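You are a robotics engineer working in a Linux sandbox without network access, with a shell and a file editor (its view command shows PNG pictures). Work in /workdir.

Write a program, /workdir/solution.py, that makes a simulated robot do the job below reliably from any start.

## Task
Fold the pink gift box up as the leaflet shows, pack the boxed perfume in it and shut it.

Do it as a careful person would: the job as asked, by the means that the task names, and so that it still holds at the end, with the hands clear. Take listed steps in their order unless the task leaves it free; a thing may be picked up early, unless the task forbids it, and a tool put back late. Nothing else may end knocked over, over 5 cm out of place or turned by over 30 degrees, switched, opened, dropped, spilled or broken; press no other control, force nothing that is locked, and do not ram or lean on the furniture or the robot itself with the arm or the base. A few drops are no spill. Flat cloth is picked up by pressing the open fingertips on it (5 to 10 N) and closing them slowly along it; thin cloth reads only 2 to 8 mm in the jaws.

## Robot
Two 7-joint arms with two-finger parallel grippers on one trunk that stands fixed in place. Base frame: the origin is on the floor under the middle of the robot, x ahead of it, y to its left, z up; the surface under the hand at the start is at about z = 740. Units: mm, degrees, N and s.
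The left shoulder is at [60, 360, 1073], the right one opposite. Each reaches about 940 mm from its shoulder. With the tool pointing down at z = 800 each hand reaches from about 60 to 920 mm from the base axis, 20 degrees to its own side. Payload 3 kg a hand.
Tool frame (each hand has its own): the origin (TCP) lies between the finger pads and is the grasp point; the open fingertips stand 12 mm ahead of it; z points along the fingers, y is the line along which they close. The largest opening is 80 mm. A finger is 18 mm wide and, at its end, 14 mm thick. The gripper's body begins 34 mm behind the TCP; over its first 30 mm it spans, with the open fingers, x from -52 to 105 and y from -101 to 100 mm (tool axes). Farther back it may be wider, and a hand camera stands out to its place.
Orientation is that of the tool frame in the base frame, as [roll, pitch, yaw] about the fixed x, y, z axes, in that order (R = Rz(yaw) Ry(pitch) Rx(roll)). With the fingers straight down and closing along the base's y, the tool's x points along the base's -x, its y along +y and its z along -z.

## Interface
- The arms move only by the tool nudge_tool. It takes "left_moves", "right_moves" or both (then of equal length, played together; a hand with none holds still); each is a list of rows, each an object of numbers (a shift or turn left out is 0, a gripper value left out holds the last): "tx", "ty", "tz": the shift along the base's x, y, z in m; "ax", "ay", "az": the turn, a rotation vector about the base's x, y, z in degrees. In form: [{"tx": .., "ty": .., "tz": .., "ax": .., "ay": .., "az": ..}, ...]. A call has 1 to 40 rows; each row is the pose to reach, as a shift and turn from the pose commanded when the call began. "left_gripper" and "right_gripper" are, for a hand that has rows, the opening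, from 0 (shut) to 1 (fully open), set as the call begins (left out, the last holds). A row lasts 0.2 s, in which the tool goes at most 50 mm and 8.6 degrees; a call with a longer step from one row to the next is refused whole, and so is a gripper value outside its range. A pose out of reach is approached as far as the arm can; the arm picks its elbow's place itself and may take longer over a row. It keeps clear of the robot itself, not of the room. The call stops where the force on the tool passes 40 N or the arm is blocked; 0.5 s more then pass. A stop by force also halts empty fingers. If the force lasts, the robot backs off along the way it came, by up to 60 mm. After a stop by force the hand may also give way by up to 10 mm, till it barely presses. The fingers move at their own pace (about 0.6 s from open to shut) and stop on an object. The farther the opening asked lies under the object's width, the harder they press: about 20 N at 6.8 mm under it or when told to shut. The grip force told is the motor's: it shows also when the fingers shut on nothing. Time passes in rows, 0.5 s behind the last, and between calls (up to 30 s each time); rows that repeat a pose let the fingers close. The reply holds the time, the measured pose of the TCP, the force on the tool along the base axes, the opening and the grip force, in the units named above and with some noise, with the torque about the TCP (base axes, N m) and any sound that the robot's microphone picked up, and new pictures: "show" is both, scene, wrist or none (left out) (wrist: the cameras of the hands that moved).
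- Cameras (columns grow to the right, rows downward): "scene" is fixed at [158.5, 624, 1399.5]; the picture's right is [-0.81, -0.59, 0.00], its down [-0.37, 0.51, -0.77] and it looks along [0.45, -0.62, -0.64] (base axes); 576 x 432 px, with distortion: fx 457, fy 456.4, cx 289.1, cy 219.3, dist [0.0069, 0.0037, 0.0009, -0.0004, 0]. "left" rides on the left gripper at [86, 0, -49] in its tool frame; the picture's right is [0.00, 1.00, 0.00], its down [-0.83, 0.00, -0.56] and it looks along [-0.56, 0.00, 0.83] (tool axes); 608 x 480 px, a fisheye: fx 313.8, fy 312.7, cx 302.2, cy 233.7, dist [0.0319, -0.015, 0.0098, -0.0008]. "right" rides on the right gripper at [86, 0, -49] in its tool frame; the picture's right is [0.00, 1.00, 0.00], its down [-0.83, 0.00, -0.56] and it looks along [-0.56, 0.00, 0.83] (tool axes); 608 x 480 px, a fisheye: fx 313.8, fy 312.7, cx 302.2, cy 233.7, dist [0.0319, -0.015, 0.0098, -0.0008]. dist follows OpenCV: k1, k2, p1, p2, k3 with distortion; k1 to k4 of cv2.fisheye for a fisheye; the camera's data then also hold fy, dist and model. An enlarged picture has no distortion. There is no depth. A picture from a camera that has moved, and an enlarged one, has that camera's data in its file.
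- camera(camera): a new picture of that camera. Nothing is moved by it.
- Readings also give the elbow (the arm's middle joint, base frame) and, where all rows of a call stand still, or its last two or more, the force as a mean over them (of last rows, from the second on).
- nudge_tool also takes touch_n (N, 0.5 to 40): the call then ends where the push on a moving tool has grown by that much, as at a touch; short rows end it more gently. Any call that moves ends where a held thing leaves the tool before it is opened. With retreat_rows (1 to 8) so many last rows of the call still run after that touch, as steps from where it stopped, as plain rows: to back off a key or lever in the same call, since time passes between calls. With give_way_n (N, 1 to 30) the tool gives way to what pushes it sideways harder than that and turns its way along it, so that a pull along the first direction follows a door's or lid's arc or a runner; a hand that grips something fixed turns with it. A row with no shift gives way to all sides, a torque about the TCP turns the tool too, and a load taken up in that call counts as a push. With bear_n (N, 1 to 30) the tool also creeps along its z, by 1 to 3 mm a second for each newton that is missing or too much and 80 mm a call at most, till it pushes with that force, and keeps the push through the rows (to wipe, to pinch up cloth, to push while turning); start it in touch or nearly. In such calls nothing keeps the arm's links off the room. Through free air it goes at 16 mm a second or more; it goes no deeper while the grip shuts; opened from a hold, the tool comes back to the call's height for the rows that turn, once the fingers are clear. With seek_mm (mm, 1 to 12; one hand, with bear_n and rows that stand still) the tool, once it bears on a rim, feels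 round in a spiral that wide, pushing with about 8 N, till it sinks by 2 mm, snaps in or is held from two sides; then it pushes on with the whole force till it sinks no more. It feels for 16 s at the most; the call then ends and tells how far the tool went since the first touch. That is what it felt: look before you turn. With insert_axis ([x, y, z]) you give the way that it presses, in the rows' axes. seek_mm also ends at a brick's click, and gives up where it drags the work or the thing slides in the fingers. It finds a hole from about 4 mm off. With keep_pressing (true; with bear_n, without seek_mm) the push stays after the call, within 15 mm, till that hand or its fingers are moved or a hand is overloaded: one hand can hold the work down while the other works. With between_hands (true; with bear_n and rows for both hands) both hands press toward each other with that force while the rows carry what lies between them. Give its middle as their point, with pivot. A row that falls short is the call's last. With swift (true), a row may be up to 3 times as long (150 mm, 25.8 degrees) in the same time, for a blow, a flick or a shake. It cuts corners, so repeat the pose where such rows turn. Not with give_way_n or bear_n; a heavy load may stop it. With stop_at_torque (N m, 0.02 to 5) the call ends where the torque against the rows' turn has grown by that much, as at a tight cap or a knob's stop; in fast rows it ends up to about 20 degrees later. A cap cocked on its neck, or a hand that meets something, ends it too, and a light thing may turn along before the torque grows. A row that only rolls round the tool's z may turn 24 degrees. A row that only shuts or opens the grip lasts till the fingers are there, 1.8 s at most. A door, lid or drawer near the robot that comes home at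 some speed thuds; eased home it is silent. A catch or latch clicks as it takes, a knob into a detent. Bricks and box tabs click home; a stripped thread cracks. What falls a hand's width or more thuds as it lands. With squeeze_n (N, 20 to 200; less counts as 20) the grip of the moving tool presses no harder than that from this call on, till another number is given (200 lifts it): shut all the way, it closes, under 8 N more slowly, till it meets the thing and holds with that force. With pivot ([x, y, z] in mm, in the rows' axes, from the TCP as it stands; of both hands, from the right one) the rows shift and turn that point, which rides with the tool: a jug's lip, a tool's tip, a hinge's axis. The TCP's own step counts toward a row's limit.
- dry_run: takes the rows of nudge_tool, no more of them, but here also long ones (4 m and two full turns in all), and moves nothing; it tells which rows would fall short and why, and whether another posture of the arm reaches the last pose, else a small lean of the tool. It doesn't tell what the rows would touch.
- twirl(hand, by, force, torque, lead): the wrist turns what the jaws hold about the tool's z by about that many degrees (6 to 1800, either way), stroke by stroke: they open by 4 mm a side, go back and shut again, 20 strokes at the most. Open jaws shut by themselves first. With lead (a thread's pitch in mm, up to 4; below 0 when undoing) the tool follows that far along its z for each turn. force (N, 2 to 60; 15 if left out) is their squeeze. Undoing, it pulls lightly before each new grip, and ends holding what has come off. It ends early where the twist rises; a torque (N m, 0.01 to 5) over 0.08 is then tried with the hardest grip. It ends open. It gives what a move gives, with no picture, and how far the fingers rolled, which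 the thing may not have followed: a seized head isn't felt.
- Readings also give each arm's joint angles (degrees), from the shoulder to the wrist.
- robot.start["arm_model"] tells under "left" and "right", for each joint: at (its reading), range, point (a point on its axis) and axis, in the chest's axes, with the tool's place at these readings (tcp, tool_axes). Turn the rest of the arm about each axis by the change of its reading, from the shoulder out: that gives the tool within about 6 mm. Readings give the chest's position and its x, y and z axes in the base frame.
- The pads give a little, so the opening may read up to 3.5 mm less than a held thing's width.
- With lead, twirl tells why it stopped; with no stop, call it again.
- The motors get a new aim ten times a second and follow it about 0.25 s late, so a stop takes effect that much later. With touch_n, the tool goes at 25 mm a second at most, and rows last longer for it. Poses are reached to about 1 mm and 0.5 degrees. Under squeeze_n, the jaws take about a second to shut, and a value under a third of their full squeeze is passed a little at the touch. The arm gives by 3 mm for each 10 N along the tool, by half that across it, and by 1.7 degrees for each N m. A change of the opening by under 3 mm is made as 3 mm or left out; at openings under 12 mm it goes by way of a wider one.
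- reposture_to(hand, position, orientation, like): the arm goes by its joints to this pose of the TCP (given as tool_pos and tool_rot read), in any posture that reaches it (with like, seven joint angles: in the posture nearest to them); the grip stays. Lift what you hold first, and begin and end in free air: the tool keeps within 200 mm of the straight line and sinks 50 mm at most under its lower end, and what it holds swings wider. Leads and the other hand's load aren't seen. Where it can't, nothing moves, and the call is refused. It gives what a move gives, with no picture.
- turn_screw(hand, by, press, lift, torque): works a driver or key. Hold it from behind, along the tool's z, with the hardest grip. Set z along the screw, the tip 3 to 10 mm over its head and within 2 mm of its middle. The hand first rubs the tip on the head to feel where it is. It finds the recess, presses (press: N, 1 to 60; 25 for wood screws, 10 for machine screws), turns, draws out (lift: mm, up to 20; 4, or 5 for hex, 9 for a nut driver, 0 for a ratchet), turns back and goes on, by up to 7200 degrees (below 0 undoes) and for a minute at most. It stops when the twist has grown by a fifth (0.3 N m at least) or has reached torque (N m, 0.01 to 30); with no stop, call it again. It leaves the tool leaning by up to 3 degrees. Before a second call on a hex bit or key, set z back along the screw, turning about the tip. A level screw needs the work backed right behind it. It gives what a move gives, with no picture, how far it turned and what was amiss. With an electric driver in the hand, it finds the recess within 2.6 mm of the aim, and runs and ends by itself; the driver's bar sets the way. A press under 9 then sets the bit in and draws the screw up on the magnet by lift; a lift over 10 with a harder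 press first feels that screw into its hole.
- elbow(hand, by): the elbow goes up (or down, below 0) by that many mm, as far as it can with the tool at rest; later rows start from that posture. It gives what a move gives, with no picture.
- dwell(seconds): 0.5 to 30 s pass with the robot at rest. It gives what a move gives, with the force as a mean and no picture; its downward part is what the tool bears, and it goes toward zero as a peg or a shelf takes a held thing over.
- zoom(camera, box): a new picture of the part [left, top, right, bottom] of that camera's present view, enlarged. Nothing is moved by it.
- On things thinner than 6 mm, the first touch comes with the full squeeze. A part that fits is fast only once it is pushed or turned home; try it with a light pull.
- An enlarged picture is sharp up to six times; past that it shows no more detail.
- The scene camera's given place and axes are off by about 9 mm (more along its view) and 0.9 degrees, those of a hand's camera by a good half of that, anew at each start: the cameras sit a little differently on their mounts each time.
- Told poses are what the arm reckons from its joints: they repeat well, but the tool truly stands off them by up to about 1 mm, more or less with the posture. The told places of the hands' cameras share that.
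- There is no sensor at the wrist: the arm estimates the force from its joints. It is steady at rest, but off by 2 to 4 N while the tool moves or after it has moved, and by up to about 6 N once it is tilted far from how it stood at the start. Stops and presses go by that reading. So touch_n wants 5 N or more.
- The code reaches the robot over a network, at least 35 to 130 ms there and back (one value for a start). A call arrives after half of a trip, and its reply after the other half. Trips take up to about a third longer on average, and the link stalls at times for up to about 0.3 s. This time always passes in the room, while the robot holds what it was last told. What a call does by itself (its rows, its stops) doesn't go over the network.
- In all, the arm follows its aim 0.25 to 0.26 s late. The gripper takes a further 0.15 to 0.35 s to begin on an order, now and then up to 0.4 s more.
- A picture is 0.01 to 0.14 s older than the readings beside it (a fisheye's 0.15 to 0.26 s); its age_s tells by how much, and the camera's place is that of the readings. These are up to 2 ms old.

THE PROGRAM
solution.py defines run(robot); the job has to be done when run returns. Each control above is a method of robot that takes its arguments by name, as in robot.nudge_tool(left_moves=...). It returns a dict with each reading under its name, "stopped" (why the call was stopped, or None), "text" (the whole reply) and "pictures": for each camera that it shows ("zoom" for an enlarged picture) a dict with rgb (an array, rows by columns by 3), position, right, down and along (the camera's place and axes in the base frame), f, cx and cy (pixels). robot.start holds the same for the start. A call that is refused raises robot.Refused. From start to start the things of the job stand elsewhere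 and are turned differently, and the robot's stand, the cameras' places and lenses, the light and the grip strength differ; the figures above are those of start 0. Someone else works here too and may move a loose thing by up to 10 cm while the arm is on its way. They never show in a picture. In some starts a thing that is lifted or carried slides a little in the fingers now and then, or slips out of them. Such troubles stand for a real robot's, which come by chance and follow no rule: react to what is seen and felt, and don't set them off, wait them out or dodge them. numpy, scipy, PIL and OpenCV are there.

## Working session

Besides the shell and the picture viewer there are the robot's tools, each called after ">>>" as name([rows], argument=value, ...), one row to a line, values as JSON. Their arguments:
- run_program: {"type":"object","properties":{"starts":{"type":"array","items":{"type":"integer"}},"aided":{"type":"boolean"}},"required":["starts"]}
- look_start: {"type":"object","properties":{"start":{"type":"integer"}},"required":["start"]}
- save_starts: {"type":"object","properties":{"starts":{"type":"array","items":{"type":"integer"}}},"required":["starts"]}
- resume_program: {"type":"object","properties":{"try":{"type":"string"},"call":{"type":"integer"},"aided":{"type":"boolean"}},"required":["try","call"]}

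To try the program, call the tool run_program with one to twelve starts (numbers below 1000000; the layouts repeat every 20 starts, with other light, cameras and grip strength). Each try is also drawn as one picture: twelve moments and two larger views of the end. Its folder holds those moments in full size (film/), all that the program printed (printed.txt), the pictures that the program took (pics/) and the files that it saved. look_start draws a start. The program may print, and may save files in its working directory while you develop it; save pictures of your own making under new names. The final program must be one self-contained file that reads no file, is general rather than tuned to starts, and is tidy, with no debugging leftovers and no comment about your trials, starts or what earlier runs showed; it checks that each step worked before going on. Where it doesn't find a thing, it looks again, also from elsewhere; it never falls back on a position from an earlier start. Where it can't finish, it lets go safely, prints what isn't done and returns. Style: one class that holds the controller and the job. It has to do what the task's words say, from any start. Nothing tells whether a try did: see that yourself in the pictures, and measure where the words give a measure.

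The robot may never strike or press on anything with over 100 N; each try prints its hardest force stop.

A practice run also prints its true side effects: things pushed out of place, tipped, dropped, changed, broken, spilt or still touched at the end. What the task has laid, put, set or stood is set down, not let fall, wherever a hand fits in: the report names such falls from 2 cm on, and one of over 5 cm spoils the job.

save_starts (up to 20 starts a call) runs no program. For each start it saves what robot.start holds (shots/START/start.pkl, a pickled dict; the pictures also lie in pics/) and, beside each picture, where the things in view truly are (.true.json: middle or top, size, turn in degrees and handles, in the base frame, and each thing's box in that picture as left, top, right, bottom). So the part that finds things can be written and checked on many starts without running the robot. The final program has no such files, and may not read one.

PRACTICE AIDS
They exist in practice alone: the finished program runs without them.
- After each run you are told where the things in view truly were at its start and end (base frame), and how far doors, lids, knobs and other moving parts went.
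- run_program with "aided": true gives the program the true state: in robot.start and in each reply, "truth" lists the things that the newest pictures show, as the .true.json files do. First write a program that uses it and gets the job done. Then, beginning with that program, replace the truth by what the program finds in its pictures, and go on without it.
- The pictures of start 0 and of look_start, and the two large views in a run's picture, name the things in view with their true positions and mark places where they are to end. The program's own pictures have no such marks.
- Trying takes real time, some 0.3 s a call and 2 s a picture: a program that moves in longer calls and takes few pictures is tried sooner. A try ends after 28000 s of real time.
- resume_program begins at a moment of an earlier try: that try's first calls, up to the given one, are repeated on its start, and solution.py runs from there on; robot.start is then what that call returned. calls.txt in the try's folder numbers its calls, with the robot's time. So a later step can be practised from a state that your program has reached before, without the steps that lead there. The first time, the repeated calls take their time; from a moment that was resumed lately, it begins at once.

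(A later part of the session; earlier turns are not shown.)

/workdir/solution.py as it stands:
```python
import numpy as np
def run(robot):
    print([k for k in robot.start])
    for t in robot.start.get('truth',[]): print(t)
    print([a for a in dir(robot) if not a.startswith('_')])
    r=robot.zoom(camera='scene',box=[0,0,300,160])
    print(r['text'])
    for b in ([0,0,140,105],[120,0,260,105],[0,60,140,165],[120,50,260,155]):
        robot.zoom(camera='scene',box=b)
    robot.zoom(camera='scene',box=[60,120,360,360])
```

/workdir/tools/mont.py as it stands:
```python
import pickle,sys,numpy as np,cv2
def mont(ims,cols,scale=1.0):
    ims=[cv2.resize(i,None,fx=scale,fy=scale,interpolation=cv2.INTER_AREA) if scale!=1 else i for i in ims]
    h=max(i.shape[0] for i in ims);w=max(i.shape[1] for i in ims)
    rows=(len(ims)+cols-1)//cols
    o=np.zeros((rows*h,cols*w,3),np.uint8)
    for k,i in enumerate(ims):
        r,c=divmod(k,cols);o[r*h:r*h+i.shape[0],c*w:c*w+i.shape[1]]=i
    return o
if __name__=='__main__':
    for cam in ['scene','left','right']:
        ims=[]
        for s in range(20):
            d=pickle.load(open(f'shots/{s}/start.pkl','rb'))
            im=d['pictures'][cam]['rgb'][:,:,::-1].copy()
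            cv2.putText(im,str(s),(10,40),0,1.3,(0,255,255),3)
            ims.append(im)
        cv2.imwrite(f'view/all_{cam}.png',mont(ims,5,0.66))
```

View /workdir/view/all_left.png

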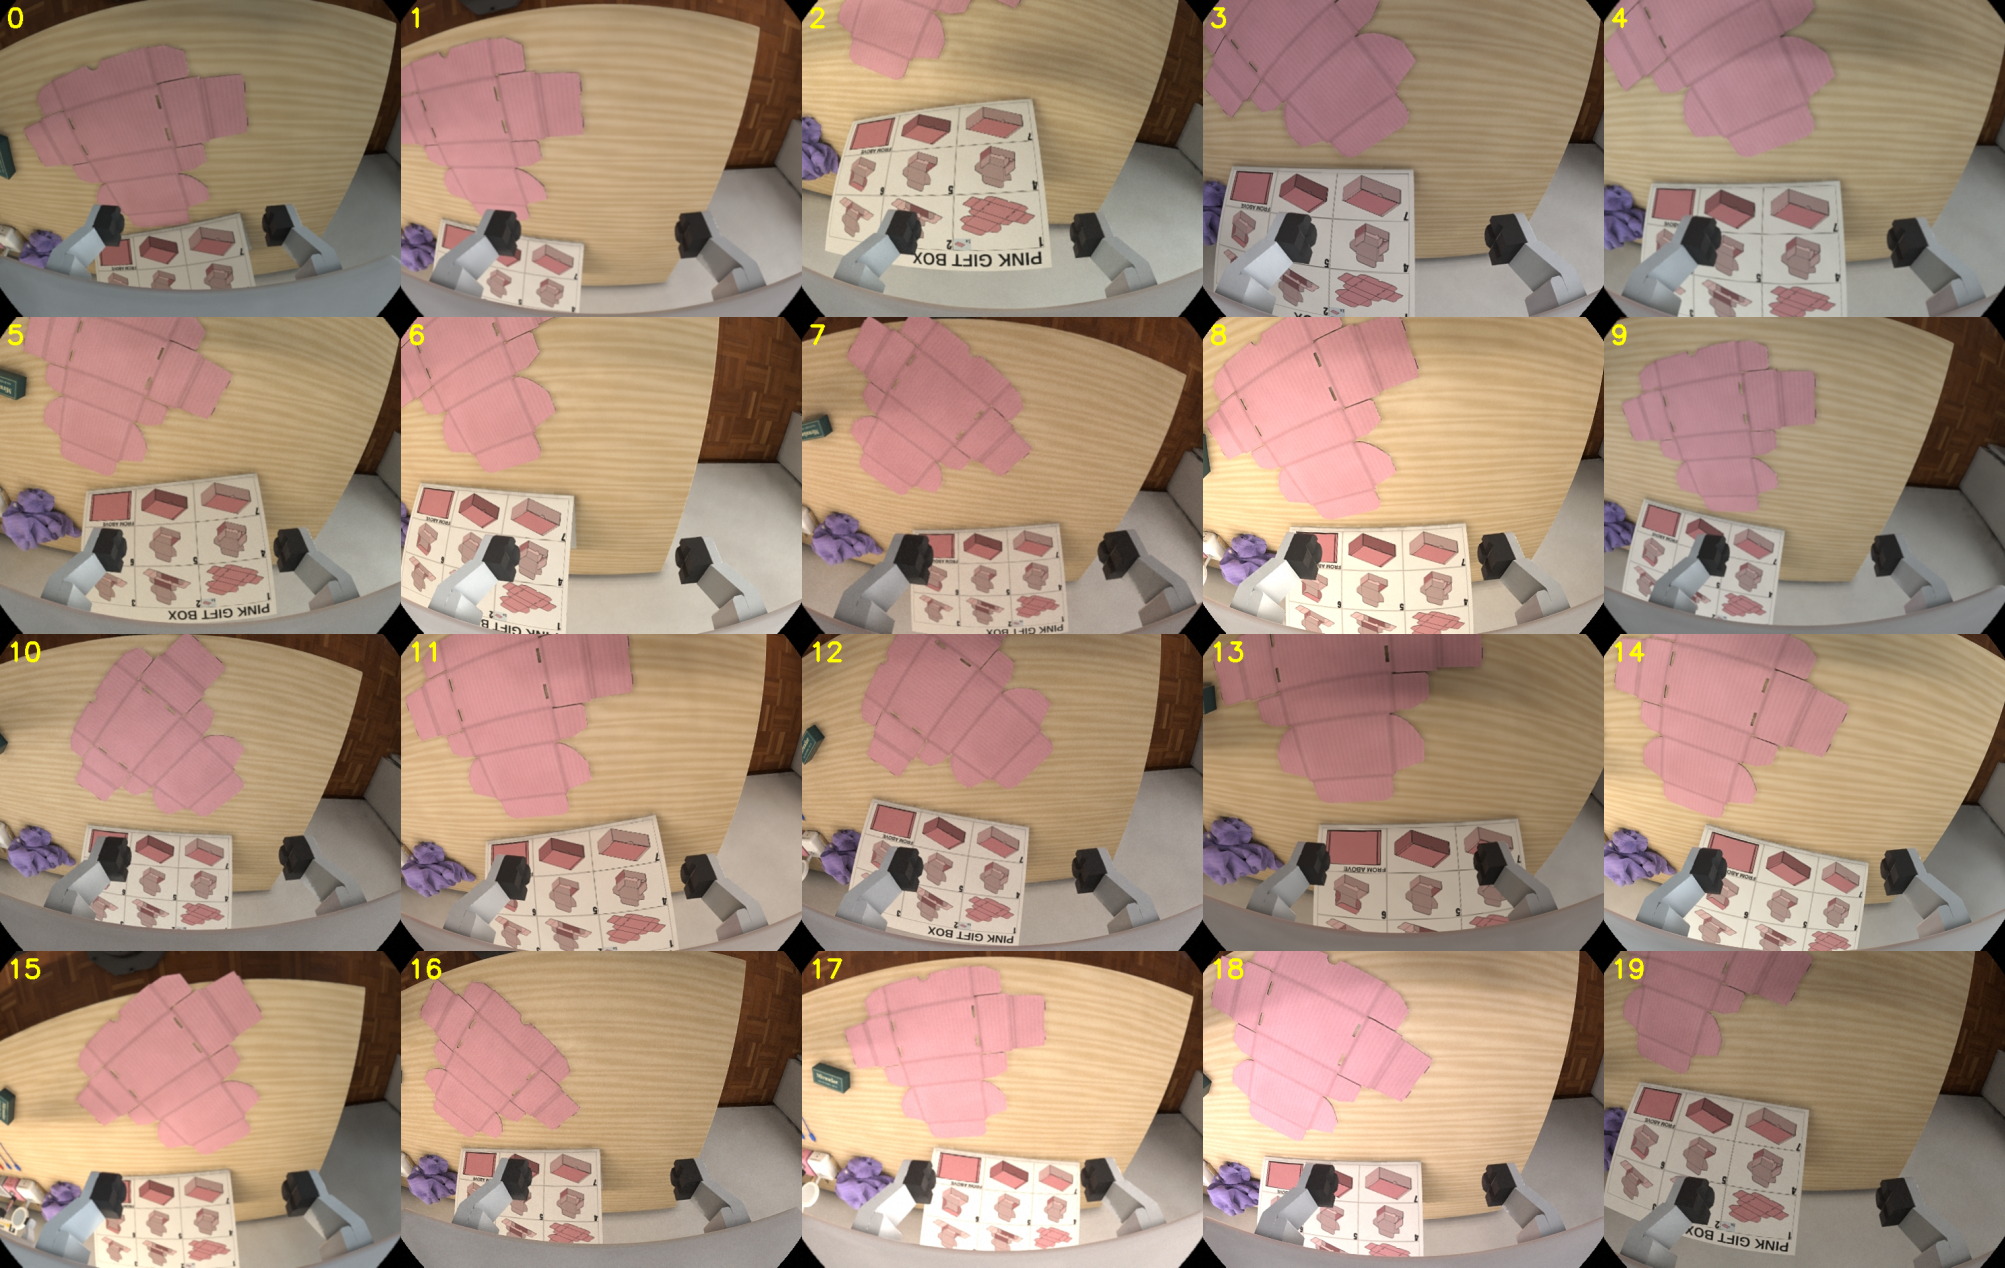

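```bash
cd /workdir; mkdir -p exp; cat > exp/lib.py <<'E'
import numpy as np, cv2, pickle, json
from scipy.spatial.transform import Rotation as Rot, Slerp
np.set_printoptions(precision=2,suppress=True,linewidth=200)
A=np.array
def unit(v):
    v=A(v,float);return v/np.linalg.norm(v)
def rx(d): return Rot.from_euler('x',d,degrees=True).as_matrix()
def ry(d): return Rot.from_euler('y',d,degrees=True).as_matrix()
def rz(d): return Rot.from_euler('z',d,degrees=True).as_matrix()
def frame(z,x):
    z=unit(z);x=A(x,float);x=unit(x-z*(x@z));return np.column_stack([x,np.cross(z,x),z])
DOWN=frame([0,0,-1],[-1,0,0])
L,R_='left','right'
def ang(Ra,Rb): return np.degrees(np.linalg.norm(Rot.from_matrix(Ra@Rb.T).as_rotvec()))
class Ctl:
    def __init__(s,robot):
        s.robot=robot;s.last=robot.start;s.cmd={h:s.meas(h) for h in (L,R_)};s.T={};s.n=0
        s.note(robot.start)
    def note(s,r):
        if 'left_tool_pos' in r: s.last=r
        s.now={}
        for t in r.get('truth',[]) or []:
            n=t['name'].replace('pink gift box ','');s.T[n]=t;s.now[n]=t
        return r
    def meas(s,h):
        return A(s.last[h+'_tool_pos'],float),Rot.from_euler('xyz',s.last[h+'_tool_rot'],degrees=True).as_matrix()
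    def setbox(s,x,y,yaw,z=740.):
        s.bo=A([x,y,z],float);s.bR=rz(yaw)
    def W(s,p,R=None):
        return (s.bo+s.bR@A(p,float),s.bR@R) if R is not None else s.bo+s.bR@A(p,float)
    def B(s,p): return s.bR.T@(A(p,float)-s.bo)
    def rows(s,paths,step,astep):
        n=max(len(p) for p in paths.values())
        cur={h:s.cmd[h] for h in paths};out={h:[] for h in paths}
        for i in range(n):
            k=1;tg={}
            for h,p in paths.items():
                tg[h]=p[min(i,len(p)-1)]
                k=max(k,int(np.ceil(np.linalg.norm(tg[h][0]-cur[h][0])/step-1e-6)),int(np.ceil(ang(tg[h][1],cur[h][1])/astep-1e-6)))
            for h in paths:
                rv=Rot.from_matrix(tg[h][1]@cur[h][1].T).as_rotvec()
                for j in range(1,k+1):
                    out[h].append((cur[h][0]+(tg[h][0]-cur[h][0])*j/k,Rot.from_rotvec(rv*j/k).as_matrix()@cur[h][1]))
                cur[h]=tg[h]
        return out
    def enc(s,h,poses):
        p0,R0=s.cmd[h];o=[]
        for p,R in poses:
            d=(p-p0)/1000;rv=Rot.from_matrix(R@R0.T).as_rotvec(degrees=True)
            o.append(dict(tx=float(d[0]),ty=float(d[1]),tz=float(d[2]),ax=float(rv[0]),ay=float(rv[1]),az=float(rv[2])))
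        return o
    def go(s,left=None,right=None,step=40,astep=8,gl=None,gr=None,show=None,tag='',**kw):
        paths={}
        for h,p,g in ((L,left,gl),(R_,right,gr)):
            if p is None and g is not None: p=[s.cmd[h]]*4
            if p is not None: paths[h]=[p] if isinstance(p,tuple) else list(p)
        rows=s.rows(paths,step,astep);n=len(next(iter(rows.values())));i=0
        while i<n:
            j=min(n,i+40)
            for k in range(i,j):
                if any(ang(rows[h][k][1],s.cmd[h][1])>170 for h in rows): j=k;break
            a=dict(kw)
            for h in rows: a[h+'_moves']=s.enc(h,rows[h][i:j])
            if gl is not None: a['left_gripper']=gl/80
            if gr is not None: a['right_gripper']=gr/80
            if show and j==n: a['show']=show
            r=s.note(s.robot.nudge_tool(**a));s.n+=1
            for h in rows: s.cmd[h]=rows[h][j-1]
            i=j
            soft=any(k in kw for k in ('bear_n','give_way_n'))
            if r['stopped'] or soft:
                for h in rows: s.cmd[h]=s.meas(h)
            else:
                for h in rows:
                    if np.linalg.norm(s.meas(h)[0]-s.cmd[h][0])>8: print('  OFF',h,s.meas(h)[0]-s.cmd[h][0],ang(s.meas(h)[1],s.cmd[h][1]),r['text'][:300].split('clock')[0])
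            if r['stopped']: break
        if tag is not None: s.report(tag,list(rows),r)
        return r
    def report(s,tag,hs,r):
        o=f'[{s.n}] {tag} t={r["clock"]:.0f}'
        for h in hs:
            if hasattr(s,'bo'): o+=f' {h[0].upper()} p={s.B(s.meas(h)[0])} e={s.bR.T@(s.meas(h)[0]-s.cmd[h][0])} F={s.bR.T@A(r[h+"_wrist_force"])} o={r[h+"_opening"]}'
            else: o+=f' {h[0].upper()} p={s.meas(h)[0]} F={r[h+"_wrist_force"]}'
        if r['stopped']: o+=' STOP '+str(r['stopped'])
        for k in r:
            if 'sound' in k or 'heard' in k: o+=f' {k}={r[k]}'
        print(o)
        if s.now: s.angles()
    SHORT={'front wall':'F','back wall':'B','lid':'LID','tuck flap':'TUCK','left front ear':'lfe','right front ear':'rfe','left back ear':'lbe','right back ear':'rbe','left outer wall':'lo','right outer wall':'ro','left wall top':'lt','right wall top':'rt','left inner wall':'li','right inner wall':'ri','left lid wing':'lw','right lid wing':'rw'}
    def angles(s):
        o=' '.join(f'{v}={s.now[k]["now"]:.0f}' for k,v in s.SHORT.items() if k in s.now)
        b=s.now.get('pink gift box')
        print('      ',o,'| box',(b['centre'],b['yaw'],b['tilt']) if b else None)
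    def cam(s,c='scene'):
        r=s.note(s.robot.camera(camera=c));s.n+=1;print(f'[{s.n}] cam {c}');s.angles();return r
    def zoom(s,c,box):
        s.n+=1;return s.note(s.robot.zoom(camera=c,box=[int(b) for b in box]))
    def dwell(s,t):
        s.n+=1;r=s.note(s.robot.dwell(seconds=t));s.report('dwell',[L,R_],r);return r
def project(pic,P):
    P=np.atleast_2d(P)-A(pic['position']);x=P@A(pic['right']);y=P@A(pic['down']);z=P@A(pic['along'])
    f=pic['f'];fy=pic.get('fy',f);d=pic.get('dist')
    if pic.get('model')=='fisheye':
        r=np.hypot(x,y)+1e-12;t=np.arctan2(r,z);t=t*(1+d[0]*t**2+d[1]*t**4+d[2]*t**6+d[3]*t**8);u=x/r*t;v=y/r*t
    else:
        u=x/z;v=y/z
        if d is not None:
            r2=u*u+v*v;k=1+d[0]*r2+d[1]*r2**2+d[4]*r2**3
            u,v=u*k+2*d[2]*u*v+d[3]*(r2+2*u*u),v*k+d[2]*(r2+2*v*v)+2*d[3]*u*v
    return np.column_stack([pic['cx']+f*u,pic['cy']+fy*v])
E
cat > mk.sh <<'E'
#!/bin/bash
cat "$@" > /workdir/solution.py
E
chmod +x mk.sh
cat > exp/e1.py <<'E'
def run(robot):
    c=Ctl(robot);c.setbox(532.22,153.25,-79.64)
    # camera straight down above the blank
    Rc=frame([0,-0.56,-0.83],[0,-1,0])
    def campose(pos,Rt): return (A(pos)-Rt@A([86,0,-49.]),Rt)
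    c.go(right=(A([450,-330,1000.]),DOWN))
    p,Rt=c.W([0,60,330],Rc)
    r=c.go(left=campose(p,Rt),show='wrist')
    pic=r['pictures']['left']
    for x in (-140,0,140):
        for y in (-40,70,190):
            uv=project(pic,c.W([x,y,2]))[0]
            c.zoom('left',[uv[0]-95,uv[1]-75,uv[0]+95,uv[1]+75])
    # look at the right hand's fingers
    c.go(left=(A([450,200,1000.]),DOWN))
    Rl=frame([0.0,-0.83,0.56],[0,0,1])
    Rl=frame([0.56,-0.83,0.0],[-1,0,0])
    print(robot.dry_run(left_moves=c.enc(L,[(A([500,60,950.]),Rl)]))['text'])
    r=c.go(left=(A([500,60,950.]),Rl),right=(A([430,-160,920.]),DOWN),show='both')
    pic=r['pictures']['left']
    def zz():
        pic=c.cam('left')['pictures']['left']
        uv=project(pic,c.meas(R_)[0]+A([0,0,15]))[0]
        c.zoom('left',[uv[0]-70,uv[1]-70,uv[0]+70,uv[1]+70])
        c.zoom('left',[uv[0]-200,uv[1]-200,uv[0]+200,uv[1]+200])
    zz()
    c.go(right=(A([430,-160,920.]),rz(90)@DOWN))
    zz()
    c.go(gr=0)
    zz()
    print(c.last['text'])
E
./mk.sh exp/lib.py exp/e1.py
```

```text
(no output)
```

>>> run_program(starts=[0], aided=true)

```text
start 0: the program crashed; ended at 10 s after 16 calls; force stops 0; side effects: none; picture: runs/003_start0/film.png
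truly, at the start (base frame, mm): pink gift box middle [532.0, 153.0, 741.0], turned -80.0 degrees; boxed perfume middle [581.0, -165.0, 756.0], turned 160.0 degrees; pink gift box inside top [536.0, 154.0, 743.0], turned -80.0 degrees; pink gift box left wall top middle [505.0, 301.0, 741.0], turned to 0.0 degrees (shut 90.0, open 0.0); pink gift box left outer wall middle [511.0, 269.0, 741.0], turned to -0.0 degrees (shut 90.0, open 0.0); pink gift box left front ear middle [432.0, 245.0, 741.0], turned to -0.0 degrees (shut 90.0, open 0.0); pink gift box left inner wall middle [499.0, 332.0, 741.0], turned to 0.0 degrees (shut 90.0, open 0.0); pink gift box left back ear middle [593.0, 275.0, 741.0], turned to 0.0 degrees (shut 90.0, open 0.0); pink gift box front wall middle [451.0, 138.0, 741.0], turned to 0.0 degrees (shut 90.0, open 0.0); pink gift box back wall middle [614.0, 168.0, 741.0], turned to -0.0 degrees (shut 90.0, open 0.0); pink gift box left lid wing middle [677.0, 280.0, 741.0], turned to 0.0 degrees (shut 90.0, open 0.0); pink gift box lid middle [694.0, 183.0, 741.0], turned to -0.0 degrees (shut 90.0, open 0.0); pink gift box right front ear middle [472.0, 32.0, 741.0], turned to -0.0 degrees (shut 90.0, open 0.0); pink gift box right outer wall middle [553.0, 38.0, 741.0], turned to -0.0 degrees (shut 90.0, open 0.0); pink gift box right back ear middle [632.0, 61.0, 741.0], turned to 0.0 degrees (shut 90.0, open 0.0); pink gift box right wall top middle [559.0, 6.0, 741.0], turned to 0.0 degrees (shut 90.0, open 0.0)
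truly, at the end (base frame, mm): pink gift box middle [532.0, 153.0, 741.0], turned -80.0 degrees; boxed perfume middle [581.0, -165.0, 756.0], turned 160.0 degrees; pink gift box inside top [536.0, 154.0, 743.0], turned -80.0 degrees; pink gift box right front ear middle [472.0, 32.0, 741.0], turned to -0.0 degrees (shut 90.0, open 0.0); pink gift box right outer wall middle [553.0, 38.0, 741.0], turned to -0.0 degrees (shut 90.0, open 0.0); pink gift box right wall top middle [559.0, 6.0, 741.0], turned to 0.0 degrees (shut 90.0, open 0.0); pink gift box front wall middle [451.0, 138.0, 741.0], turned to 0.0 degrees (shut 90.0, open 0.0); pink gift box right inner wall middle [565.0, -25.0, 741.0], turned to 0.0 degrees (shut 90.0, open 0.0); pink gift box right back ear middle [632.0, 61.0, 741.0], turned to 0.0 degrees (shut 90.0, open 0.0); pink gift box back wall middle [614.0, 168.0, 741.0], turned to -0.0 degrees (shut 90.0, open 0.0); pink gift box left front ear middle [432.0, 245.0, 741.0], turned to -0.0 degrees (shut 90.0, open 0.0); pink gift box left outer wall middle [511.0, 269.0, 741.0], turned to -0.0 degrees (shut 90.0, open 0.0); pink gift box right lid wing middle [712.0, 87.0, 741.0], turned to 0.0 degrees (shut 90.0, open 0.0); pink gift box lid middle [694.0, 183.0, 741.0], turned to -0.0 degrees (shut 90.0, open 0.0); pink gift box left back ear middle [593.0, 275.0, 741.0], turned to 0.0 degrees (shut 90.0, open 0.0); pink gift box left wall top middle [505.0, 301.0, 741.0], turned to 0.0 degrees (shut 90.0, open 0.0)
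truly, parts that move: pink gift box left wall top turns from 90 (shut) to 0 (open) degrees: 0 at the start, 0 to 0 on the way, 0 at the end; pink gift box left outer wall turns from 90 (shut) to 0 (open) degrees: -0 at the start, -0 to -0 on the way, -0 at the end; pink gift box left front ear turns from 90 (shut) to 0 (open) degrees: -0 at the start, -0 to -0 on the way, -0 at the end; pink gift box left inner wall turns from 90 (shut) to 0 (open) degrees: 0 at the start, 0 to 0 on the way, 0 at the end; pink gift box left back ear turns from 90 (shut) to 0 (open) degrees: 0 at the start, 0 to 0 on the way, 0 at the end; pink gift box front wall turns from 90 (shut) to 0 (open) degrees: 0 at the start, 0 to 0 on the way, 0 at the end; pink gift box back wall turns from 90 (shut) to 0 (open) degrees: -0 at the start, -0 to -0 on the way, -0 at the end; pink gift box left lid wing turns from 90 (shut) to 0 (open) degrees: 0 at the start, 0 to 0 on the way, 0 at the end
[1]  t=2 R p=[ 460.42 -168.16  259.8 ] e=[-0.17 -0.38 -0.2 ] F=[-2.09 -0.33  0.  ] o=80.1
       F=0 B=-0 LID=-0 lfe=-0 rfe=-0 lbe=0 rbe=0 lo=-0 ro=-0 lt=0 rt=0 li=0 lw=0 | box ([532.0, 153.0, 741.0], -80.0, 0)
[2]  t=4 L p=[ -0.76 104.01 241.5 ] e=[-0.76  0.13  0.22] F=[ 0.95 -2.61 -0.5 ] o=80.1
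       F=0 B=-0 LID=-0 TUCK=-0 lbe=0 rbe=0 lo=-0 ro=-0 lt=0 rt=0 lw=0 rw=0 | box ([532.0, 153.0, 741.0], -80.0, 0)
[12]  t=6 L p=[-61.87 -72.37 260.6 ] e=[-1.1  0.1  0.6] F=[0.68 1.5  0.3 ] o=80.1
       F=0 B=-0 LID=-0 lfe=-0 rfe=-0 lbe=0 rbe=0 lo=-0 ro=-0 lt=0 rt=0 li=0 lw=0 | box ([532.0, 153.0, 741.0], -80.0, 0)
every row is in reach
[13]  t=10 L p=[ 86.41 -48.65 210.1 ] e=[ 0.47 -0.19  0.1 ] F=[-5.    3.25 -1.2 ] o=80.1 R p=[ 289.9  -156.71  180.  ] e=[0.13 0.18 0.  ] F=[ 1.06 -2.53  2.1 ] o=80.1
       F=0 B=-0 LID=-0 lfe=-0 rfe=-0 lbe=0 rbe=0 lo=-0 ro=-0 lt=0 rt=0 ri=0 rw=0 | box ([532.0, 153.0, 741.0], -80.0, 0)
[14] cam left
       F=0 B=-0 LID=-0 lfe=-0 rfe=-0 lbe=0 rbe=0 lo=-0 ro=-0 lt=0 rt=0 ri=0 rw=0 | box ([532.0, 153.0, 741.0], -80.0, 0)
Traceback (most recent call last):
  File "solution.py", line 136, in run
    zz()
    ~~^^
  File "solution.py", line 134, in zz
    c.zoom('left',[uv[0]-70,uv[1]-70,uv[0]+70,uv[1]+70])
    ~~~~~~^^^^^^^^^^^^^^^^^^^^^^^^^^^^^^^^^^^^^^^^^^^^^^
  File "solution.py", line 97, in zoom
    s.n+=1;return s.note(s.robot.zoom(camera=c,box=[int(b) for b in box]))
                         ~~~~~~~~~~~~^^^^^^^^^^^^^^^^^^^^^^^^^^^^^^^^^^^^
Refused: -172 is not a number from 0 to 480
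```

```bash
cd /workdir; ls runs/003_start0/pics | head -50; cat > tools/ortho.py <<'E'
import sys,json,glob,numpy as np,cv2
sys.path.insert(0,'/workdir/exp')
from lib import *
def load(f):
    p=json.load(open(f[:-4]+'.json'));p['rgb']=cv2.imread(f)[:,:,::-1];return p
def ortho(pics,o,R,x0,x1,y0,y1,ppm,z=2.8):
    xs=np.arange(x0,x1,1/ppm);ys=np.arange(y1,y0,-1/ppm)
    X,Y=np.meshgrid(xs,ys);P=np.stack([X,Y,0*X+z],-1).reshape(-1,3)@R.T+o
    out=np.zeros(X.shape+(3,),np.float32);best=np.full(X.shape,-1e9)
    for p in pics:
        uv=project(p,P).astype(np.float32).reshape(*X.shape,2);h,w=p['rgb'].shape[:2]
        m=np.minimum(np.minimum(uv[...,0],w-1-uv[...,0]),np.minimum(uv[...,1],h-1-uv[...,1]))
        im=cv2.remap(np.ascontiguousarray(p['rgb']),uv[...,0],uv[...,1],cv2.INTER_CUBIC)
        k=(m>best)&(m>0);out[k]=im[k];best[k]=m[k]
    return out.astype(np.uint8)
if __name__=='__main__':
    pics=[load(f) for f in sorted(glob.glob('runs/003_start0/pics/*zoom.png'))]
    im=ortho(pics,A([532.22,153.25,740]),rz(-79.64),-230,230,-130,290,4)[:,:,::-1].copy()
    cv2.imwrite('view/ortho_raw.png',im)
    for x in range(-220,230,20):
        cv2.line(im,((x+230)*4,0),((x+230)*4,12),(0,255,255),1);cv2.putText(im,str(x),((x+230)*4-14,26),0,0.4,(0,255,255),1)
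    for y in range(-120,290,20):
        cv2.line(im,(0,(290-y)*4),(12,(290-y)*4),(0,255,255),1);cv2.putText(im,str(y),(14,(290-y)*4+4),0,0.4,(0,255,255),1)
    cv2.imwrite('view/ortho.png',im)
E
python3 tools/ortho.py
```

```text
000_left.json
000_left.png
000_right.json
000_right.png
000_scene.json
000_scene.png
002_left.json
002_left.png
003_zoom.json
003_zoom.png
004_zoom.json
004_zoom.png
005_zoom.json
005_zoom.png
006_zoom.json
006_zoom.png
007_zoom.json
007_zoom.png
008_zoom.json
008_zoom.png
009_zoom.json
009_zoom.png
010_zoom.json
010_zoom.png
011_zoom.json
011_zoom.png
015_left.json
015_left.png
015_right.json
015_right.png
015_scene.json
015_scene.png
016_left.json
016_left.png
```

View /workdir/view/ortho.png

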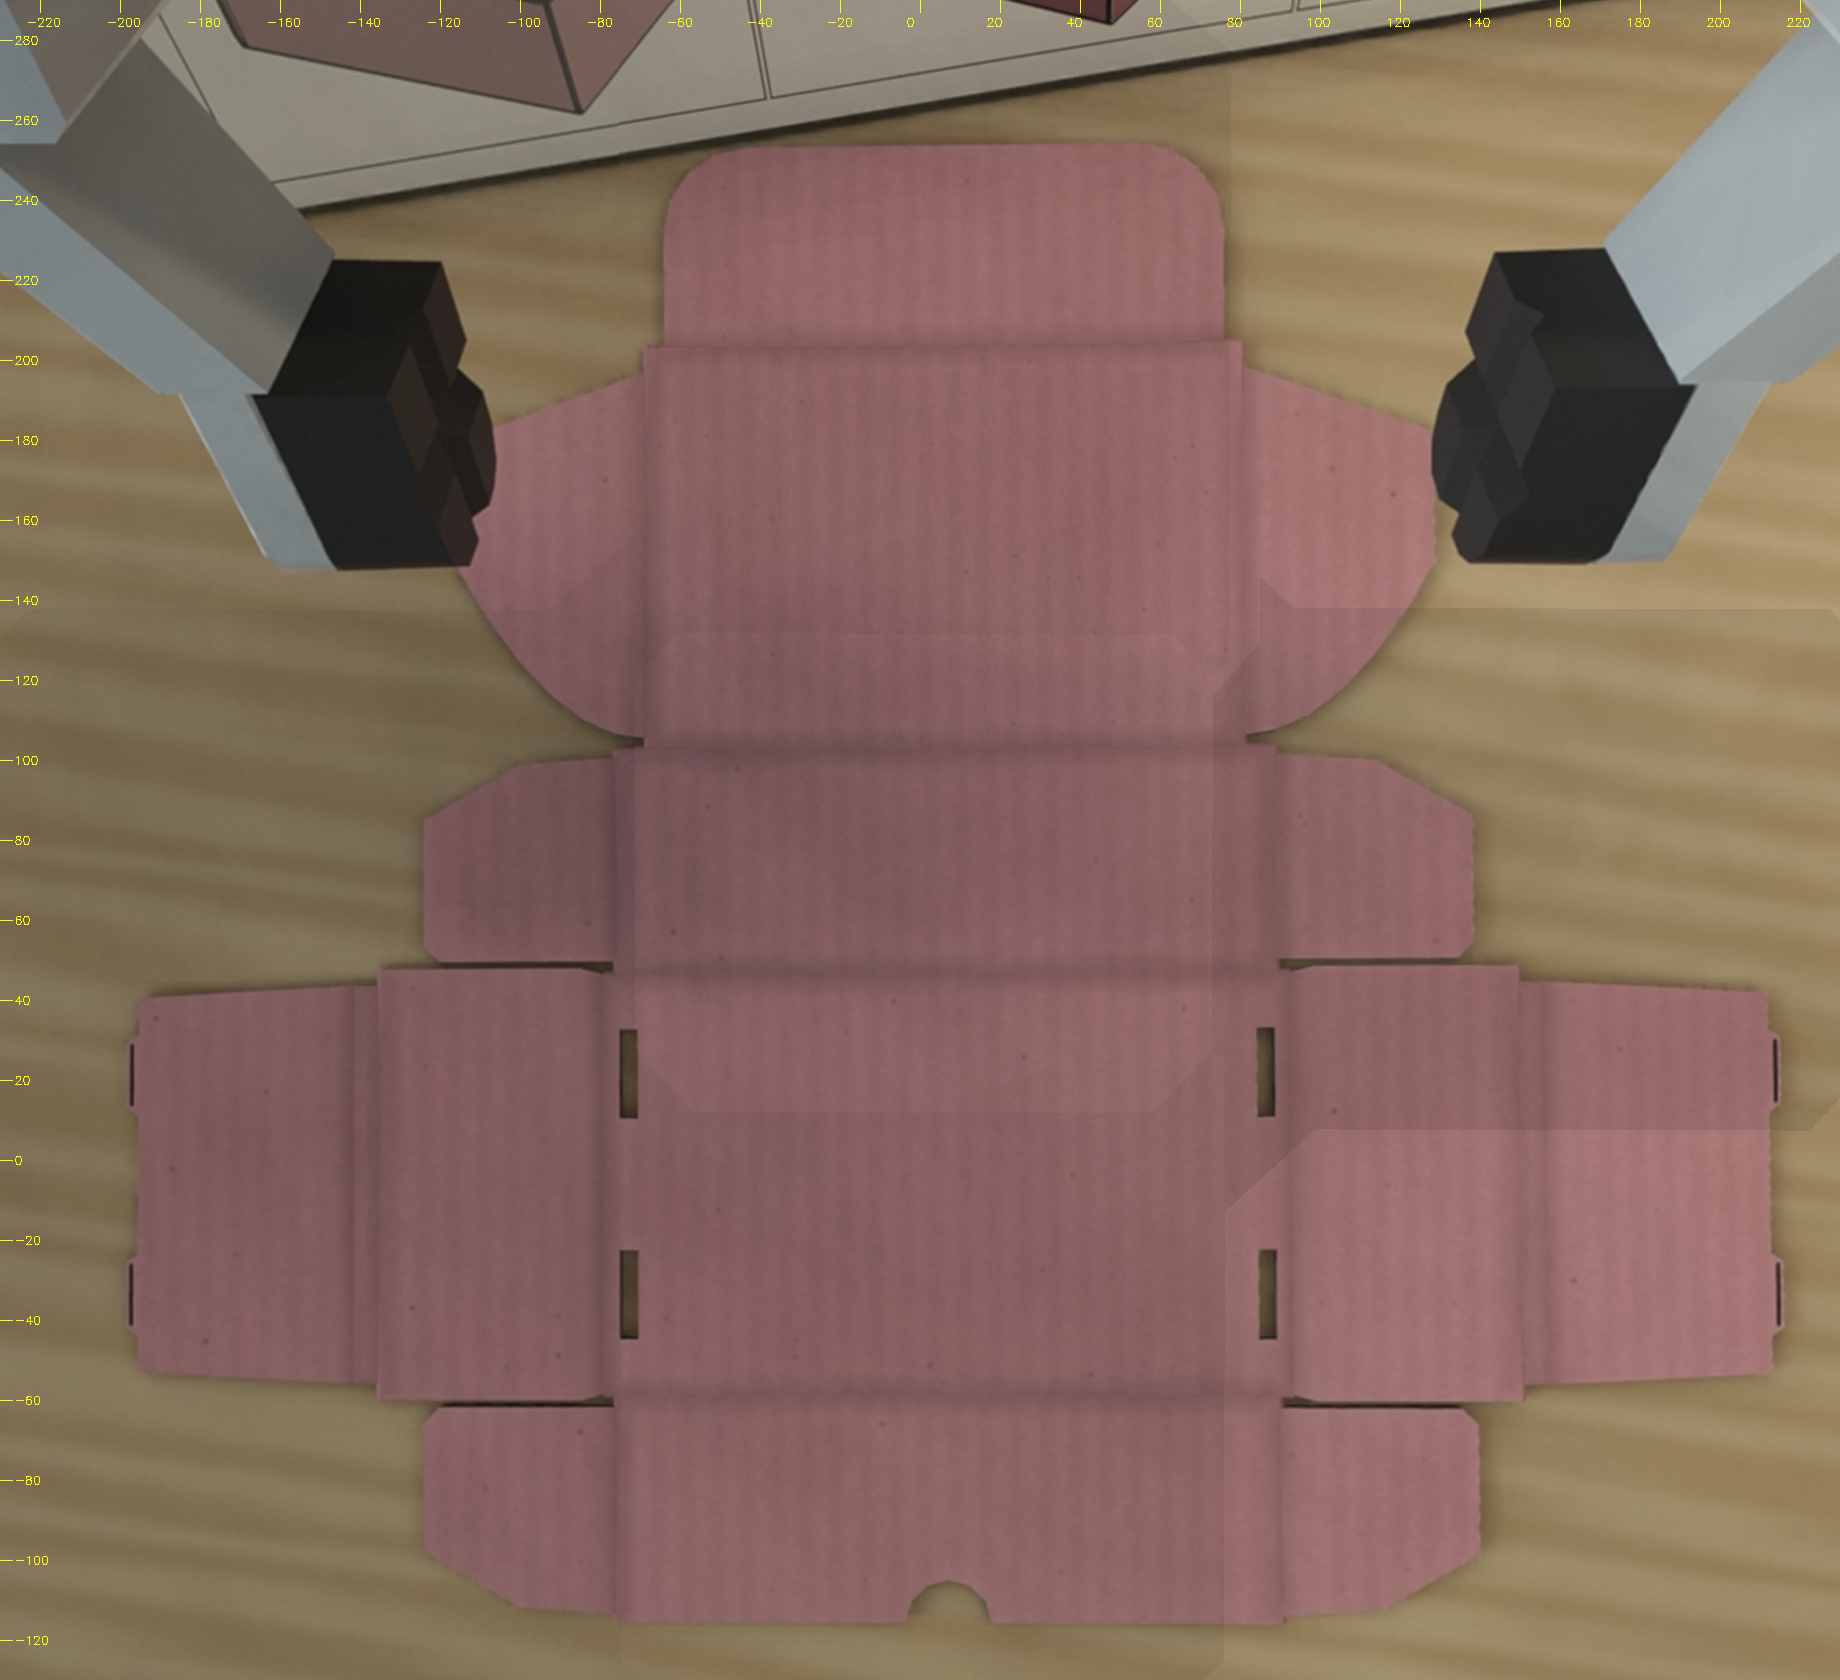

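```bash
cd /workdir; cat > exp/e2.py <<'E'
def run(robot):
    c=Ctl(robot);c.setbox(532.22,153.25,-79.64)
    sc=robot.start['pictures']['scene']
    P=A([480,230,930.]);v=unit(P-sc['position'])
    z=unit(A([0,0,-1.])-v*(v@A([0,0,-1.])))
    def zz():
        uv=project(sc,c.meas(L)[0]-c.meas(L)[1][:,2]*15)[0]
        c.zoom('scene',[uv[0]-48,uv[1]-36,uv[0]+48,uv[1]+36])
        c.zoom('scene',[max(uv[0]-160,0),max(0,uv[1]-200),uv[0]+160,uv[1]+40])
    c.go(left=(P,frame(z,-v)));zz()
    c.go(gl=0);zz()
    c.go(left=(P,frame(z,np.cross(z,v))));zz()
    c.go(left=(P,frame(z,v)),gl=30);zz()
    print(c.last['text'])
E
./mk.sh exp/lib.py exp/e2.py
```

```text
(no output)
```

>>> run_program(starts=[0])

```text
start 0: the program ran to its end; ended at 11 s after 12 calls; force stops 0; side effects: none; picture: runs/004_start0/film.png
truly, at the start (base frame, mm): pink gift box middle [532.0, 153.0, 741.0], turned -80.0 degrees; boxed perfume middle [581.0, -165.0, 756.0], turned 160.0 degrees; pink gift box inside top [536.0, 154.0, 743.0], turned -80.0 degrees; pink gift box left wall top middle [505.0, 301.0, 741.0], turned to 0.0 degrees (shut 90.0, open 0.0); pink gift box left outer wall middle [511.0, 269.0, 741.0], turned to -0.0 degrees (shut 90.0, open 0.0); pink gift box left front ear middle [432.0, 245.0, 741.0], turned to -0.0 degrees (shut 90.0, open 0.0); pink gift box left inner wall middle [499.0, 332.0, 741.0], turned to 0.0 degrees (shut 90.0, open 0.0); pink gift box left back ear middle [593.0, 275.0, 741.0], turned to 0.0 degrees (shut 90.0, open 0.0); pink gift box front wall middle [451.0, 138.0, 741.0], turned to 0.0 degrees (shut 90.0, open 0.0); pink gift box back wall middle [614.0, 168.0, 741.0], turned to -0.0 degrees (shut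 90.0, open 0.0); pink gift box left lid wing middle [677.0, 280.0, 741.0], turned to 0.0 degrees (shut 90.0, open 0.0); pink gift box lid middle [694.0, 183.0, 741.0], turned to -0.0 degrees (shut 90.0, open 0.0); pink gift box right front ear middle [472.0, 32.0, 741.0], turned to -0.0 degrees (shut 90.0, open 0.0); pink gift box right outer wall middle [553.0, 38.0, 741.0], turned to -0.0 degrees (shut 90.0, open 0.0); pink gift box right back ear middle [632.0, 61.0, 741.0], turned to 0.0 degrees (shut 90.0, open 0.0); pink gift box right wall top middle [559.0, 6.0, 741.0], turned to 0.0 degrees (shut 90.0, open 0.0)
truly, at the end (base frame, mm): pink gift box middle [532.0, 153.0, 741.0], turned -80.0 degrees; boxed perfume middle [581.0, -165.0, 756.0], turned 160.0 degrees; pink gift box inside top [536.0, 154.0, 743.0], turned -80.0 degrees; pink gift box left outer wall middle [511.0, 269.0, 741.0], turned to -0.0 degrees (shut 90.0, open 0.0); pink gift box left front ear middle [432.0, 245.0, 741.0], turned to -0.0 degrees (shut 90.0, open 0.0); pink gift box left wall top middle [505.0, 301.0, 741.0], turned to 0.0 degrees (shut 90.0, open 0.0); pink gift box front wall middle [451.0, 138.0, 741.0], turned to 0.0 degrees (shut 90.0, open 0.0); pink gift box left inner wall middle [499.0, 332.0, 741.0], turned to 0.0 degrees (shut 90.0, open 0.0); pink gift box left back ear middle [593.0, 275.0, 741.0], turned to 0.0 degrees (shut 90.0, open 0.0); pink gift box back wall middle [614.0, 168.0, 741.0], turned to -0.0 degrees (shut 90.0, open 0.0); pink gift box right front ear middle [472.0, 32.0, 741.0], turned to -0.0 degrees (shut 90.0, open 0.0); pink gift box left lid wing middle [677.0, 280.0, 741.0], turned to 0.0 degrees (shut 90.0, open 0.0); pink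 gift box right outer wall middle [553.0, 38.0, 741.0], turned to -0.0 degrees (shut 90.0, open 0.0); pink gift box lid middle [694.0, 183.0, 741.0], turned to -0.0 degrees (shut 90.0, open 0.0); pink gift box right back ear middle [632.0, 61.0, 741.0], turned to 0.0 degrees (shut 90.0, open 0.0); pink gift box right wall top middle [559.0, 6.0, 741.0], turned to 0.0 degrees (shut 90.0, open 0.0)
truly, parts that move: pink gift box left wall top turns from 90 (shut) to 0 (open) degrees: 0 at the start, 0 to 0 on the way, 0 at the end; pink gift box left outer wall turns from 90 (shut) to 0 (open) degrees: -0 at the start, -0 to -0 on the way, -0 at the end; pink gift box left front ear turns from 90 (shut) to 0 (open) degrees: -0 at the start, -0 to -0 on the way, -0 at the end; pink gift box left inner wall turns from 90 (shut) to 0 (open) degrees: 0 at the start, 0 to 0 on the way, 0 at the end; pink gift box left back ear turns from 90 (shut) to 0 (open) degrees: 0 at the start, 0 to 0 on the way, 0 at the end; pink gift box front wall turns from 90 (shut) to 0 (open) degrees: 0 at the start, 0 to 0 on the way, 0 at the end; pink gift box back wall turns from 90 (shut) to 0 (open) degrees: -0 at the start, -0 to -0 on the way, -0 at the end; pink gift box left lid wing turns from 90 (shut) to 0 (open) degrees: 0 at the start, 0 to 0 on the way, 0 at the end
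[1]  t=2 L p=[-84.68 -36.99 190.  ] e=[0.21 0.57 0.  ] F=[ 2.32 -0.63  1.  ] o=80.1
[4]  t=5 L p=[-84.66 -37.41 190.1 ] e=[0.23 0.16 0.1 ] F=[ 2.05 -0.48  1.2 ] o=0.0
[7]  t=8 L p=[-84.92 -37.16 190.4 ] e=[-0.03  0.41  0.4 ] F=[ 2.05 -0.48  1.3 ] o=0.0
[10]  t=11 L p=[-84.48 -37.54 190.5 ] e=[0.41 0.03 0.5 ] F=[ 1.61 -1.21  1.3 ] o=30.0
clock: 11.1
left_tool_pos: [480.1, 229.6, 930.5]
left_tool_rot: [179.9, 42.3, -50.7]
left_wrist_force: [-0.9, -1.8, 1.3]
left_torque: [0.3, 0.01, -0.22]
left_opening: 30.0
left_grasp_force: 0.1
left_joint angles: [96.5, 63.8, -82.7, 118.1, 31.0, 91.2, 118.7]
left_elbow: [108.8, 63.9, 1203.1]
right_tool_pos: [628.7, -186.6, 1080.7]
right_tool_rot: [180.0, -0.1, -180.0]
right_wrist_force: [-0.4, 0.8, 0.5]
right_torque: [-0.03, -0.03, 0.14]
right_opening: 80.1
right_grasp_force: 0.1
right_joint angles: [12.4, 7.7, 4.8, 107.3, -0.7, 65.1, 17.4]
right_elbow: [179.0, -326.9, 1375.2]
left joints allow a turn about the tool's z of: [360.0, -10.0]
chest position: [-0.2, 0.1, 1073.0]
chest axes: [[1.0, 0.0, 0.0], [0.0, 1.0, -0.0001], [0.0, 0.0001, 1.0]]
```

```bash
cd /workdir; python3 -c "
import cv2,sys,glob
sys.path.insert(0,'tools')
from mont import mont
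f=sorted(glob.glob('runs/004_start0/pics/*zoom.png'))
ims=[cv2.imread(i) for i in f[0::2]+f[1::2]]
cv2.imwrite('view/a.png',mont(ims,4,0.85))
cv2.imwrite('view/b.png',mont(ims[:4],2,1.5))
"
```

```text
(no output)
```

View /workdir/view/a.png

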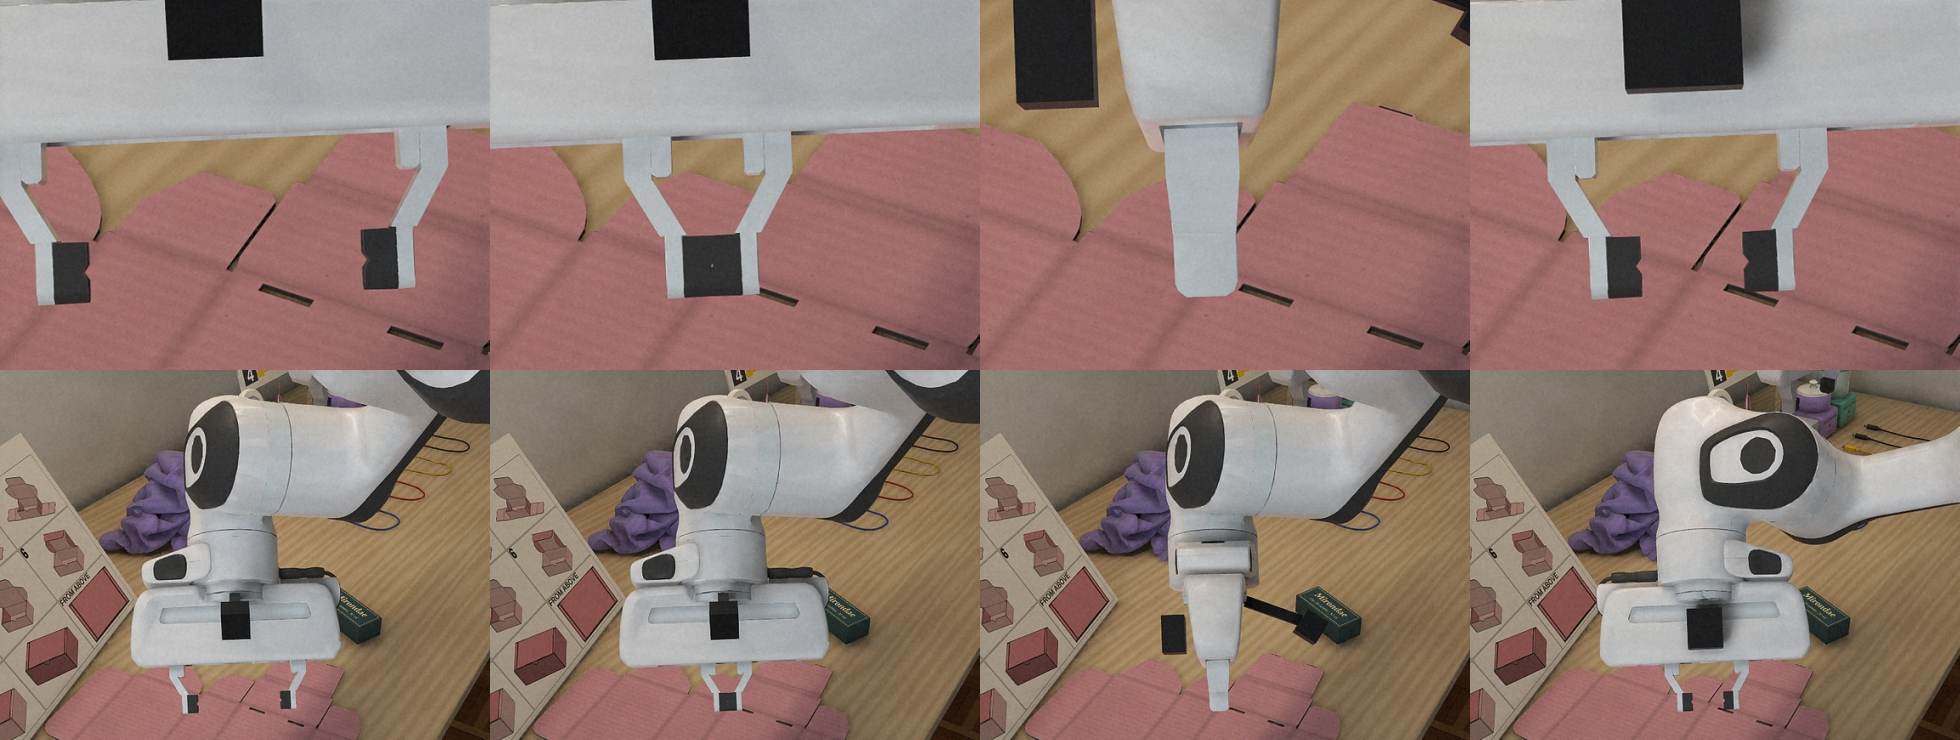

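```bash
cd /workdir; cat > exp/e3.py <<'E'
def run(robot):
    c=Ctl(robot);c.setbox(532.22,153.25,-79.64)
    W=c.W
    def tip(p,R): return W(A(p,float)-12*R[:,2],R)
    Rr=frame([-0.35,0,-1],[1,0,0]);Rl=frame([0,0,-1],[-1,0,0])
    c.go(left=[tip([-230,0,120],Rl),tip([-230,0,10],Rl)],right=[tip([50,0,200],Rr),tip([50,0,15],Rr)],gl=0,gr=0)
    r=c.go(left=tip([-230,0,-5],Rl),step=1,touch_n=5,tag='touch table');print(r['text'][:400])
    z0=c.B(c.meas(L)[0])[2]-12;print('z0',z0)
    c.go(left=tip([-230,0,0.7],Rl))
    r=c.go(right=[c.cmd[R_]]*10,bear_n=12,keep_pressing=True,tag='hold');print(r['text'][:400])
    c.go(left=[tip([-209-9+1.5,0,0.7],Rl)]*3,step=3,tag='push')
    for a in (5,10,20,40,60,90):
        t=np.radians(a);r=56-1.5
        c.go(left=tip([-153-r*np.cos(t)-9,0,0.7+r*np.sin(t)*(1 if a<30 else 0.7)],Rl),step=3,tag=f'a={a}',show='both')
    c.go(left=tip([-230,0,45],Rl),show='both',tag='off')
    c.dwell(5);c.cam()
    c.dwell(20);c.cam()
E
./mk.sh exp/lib.py exp/e3.py
```

```text
(no output)
```

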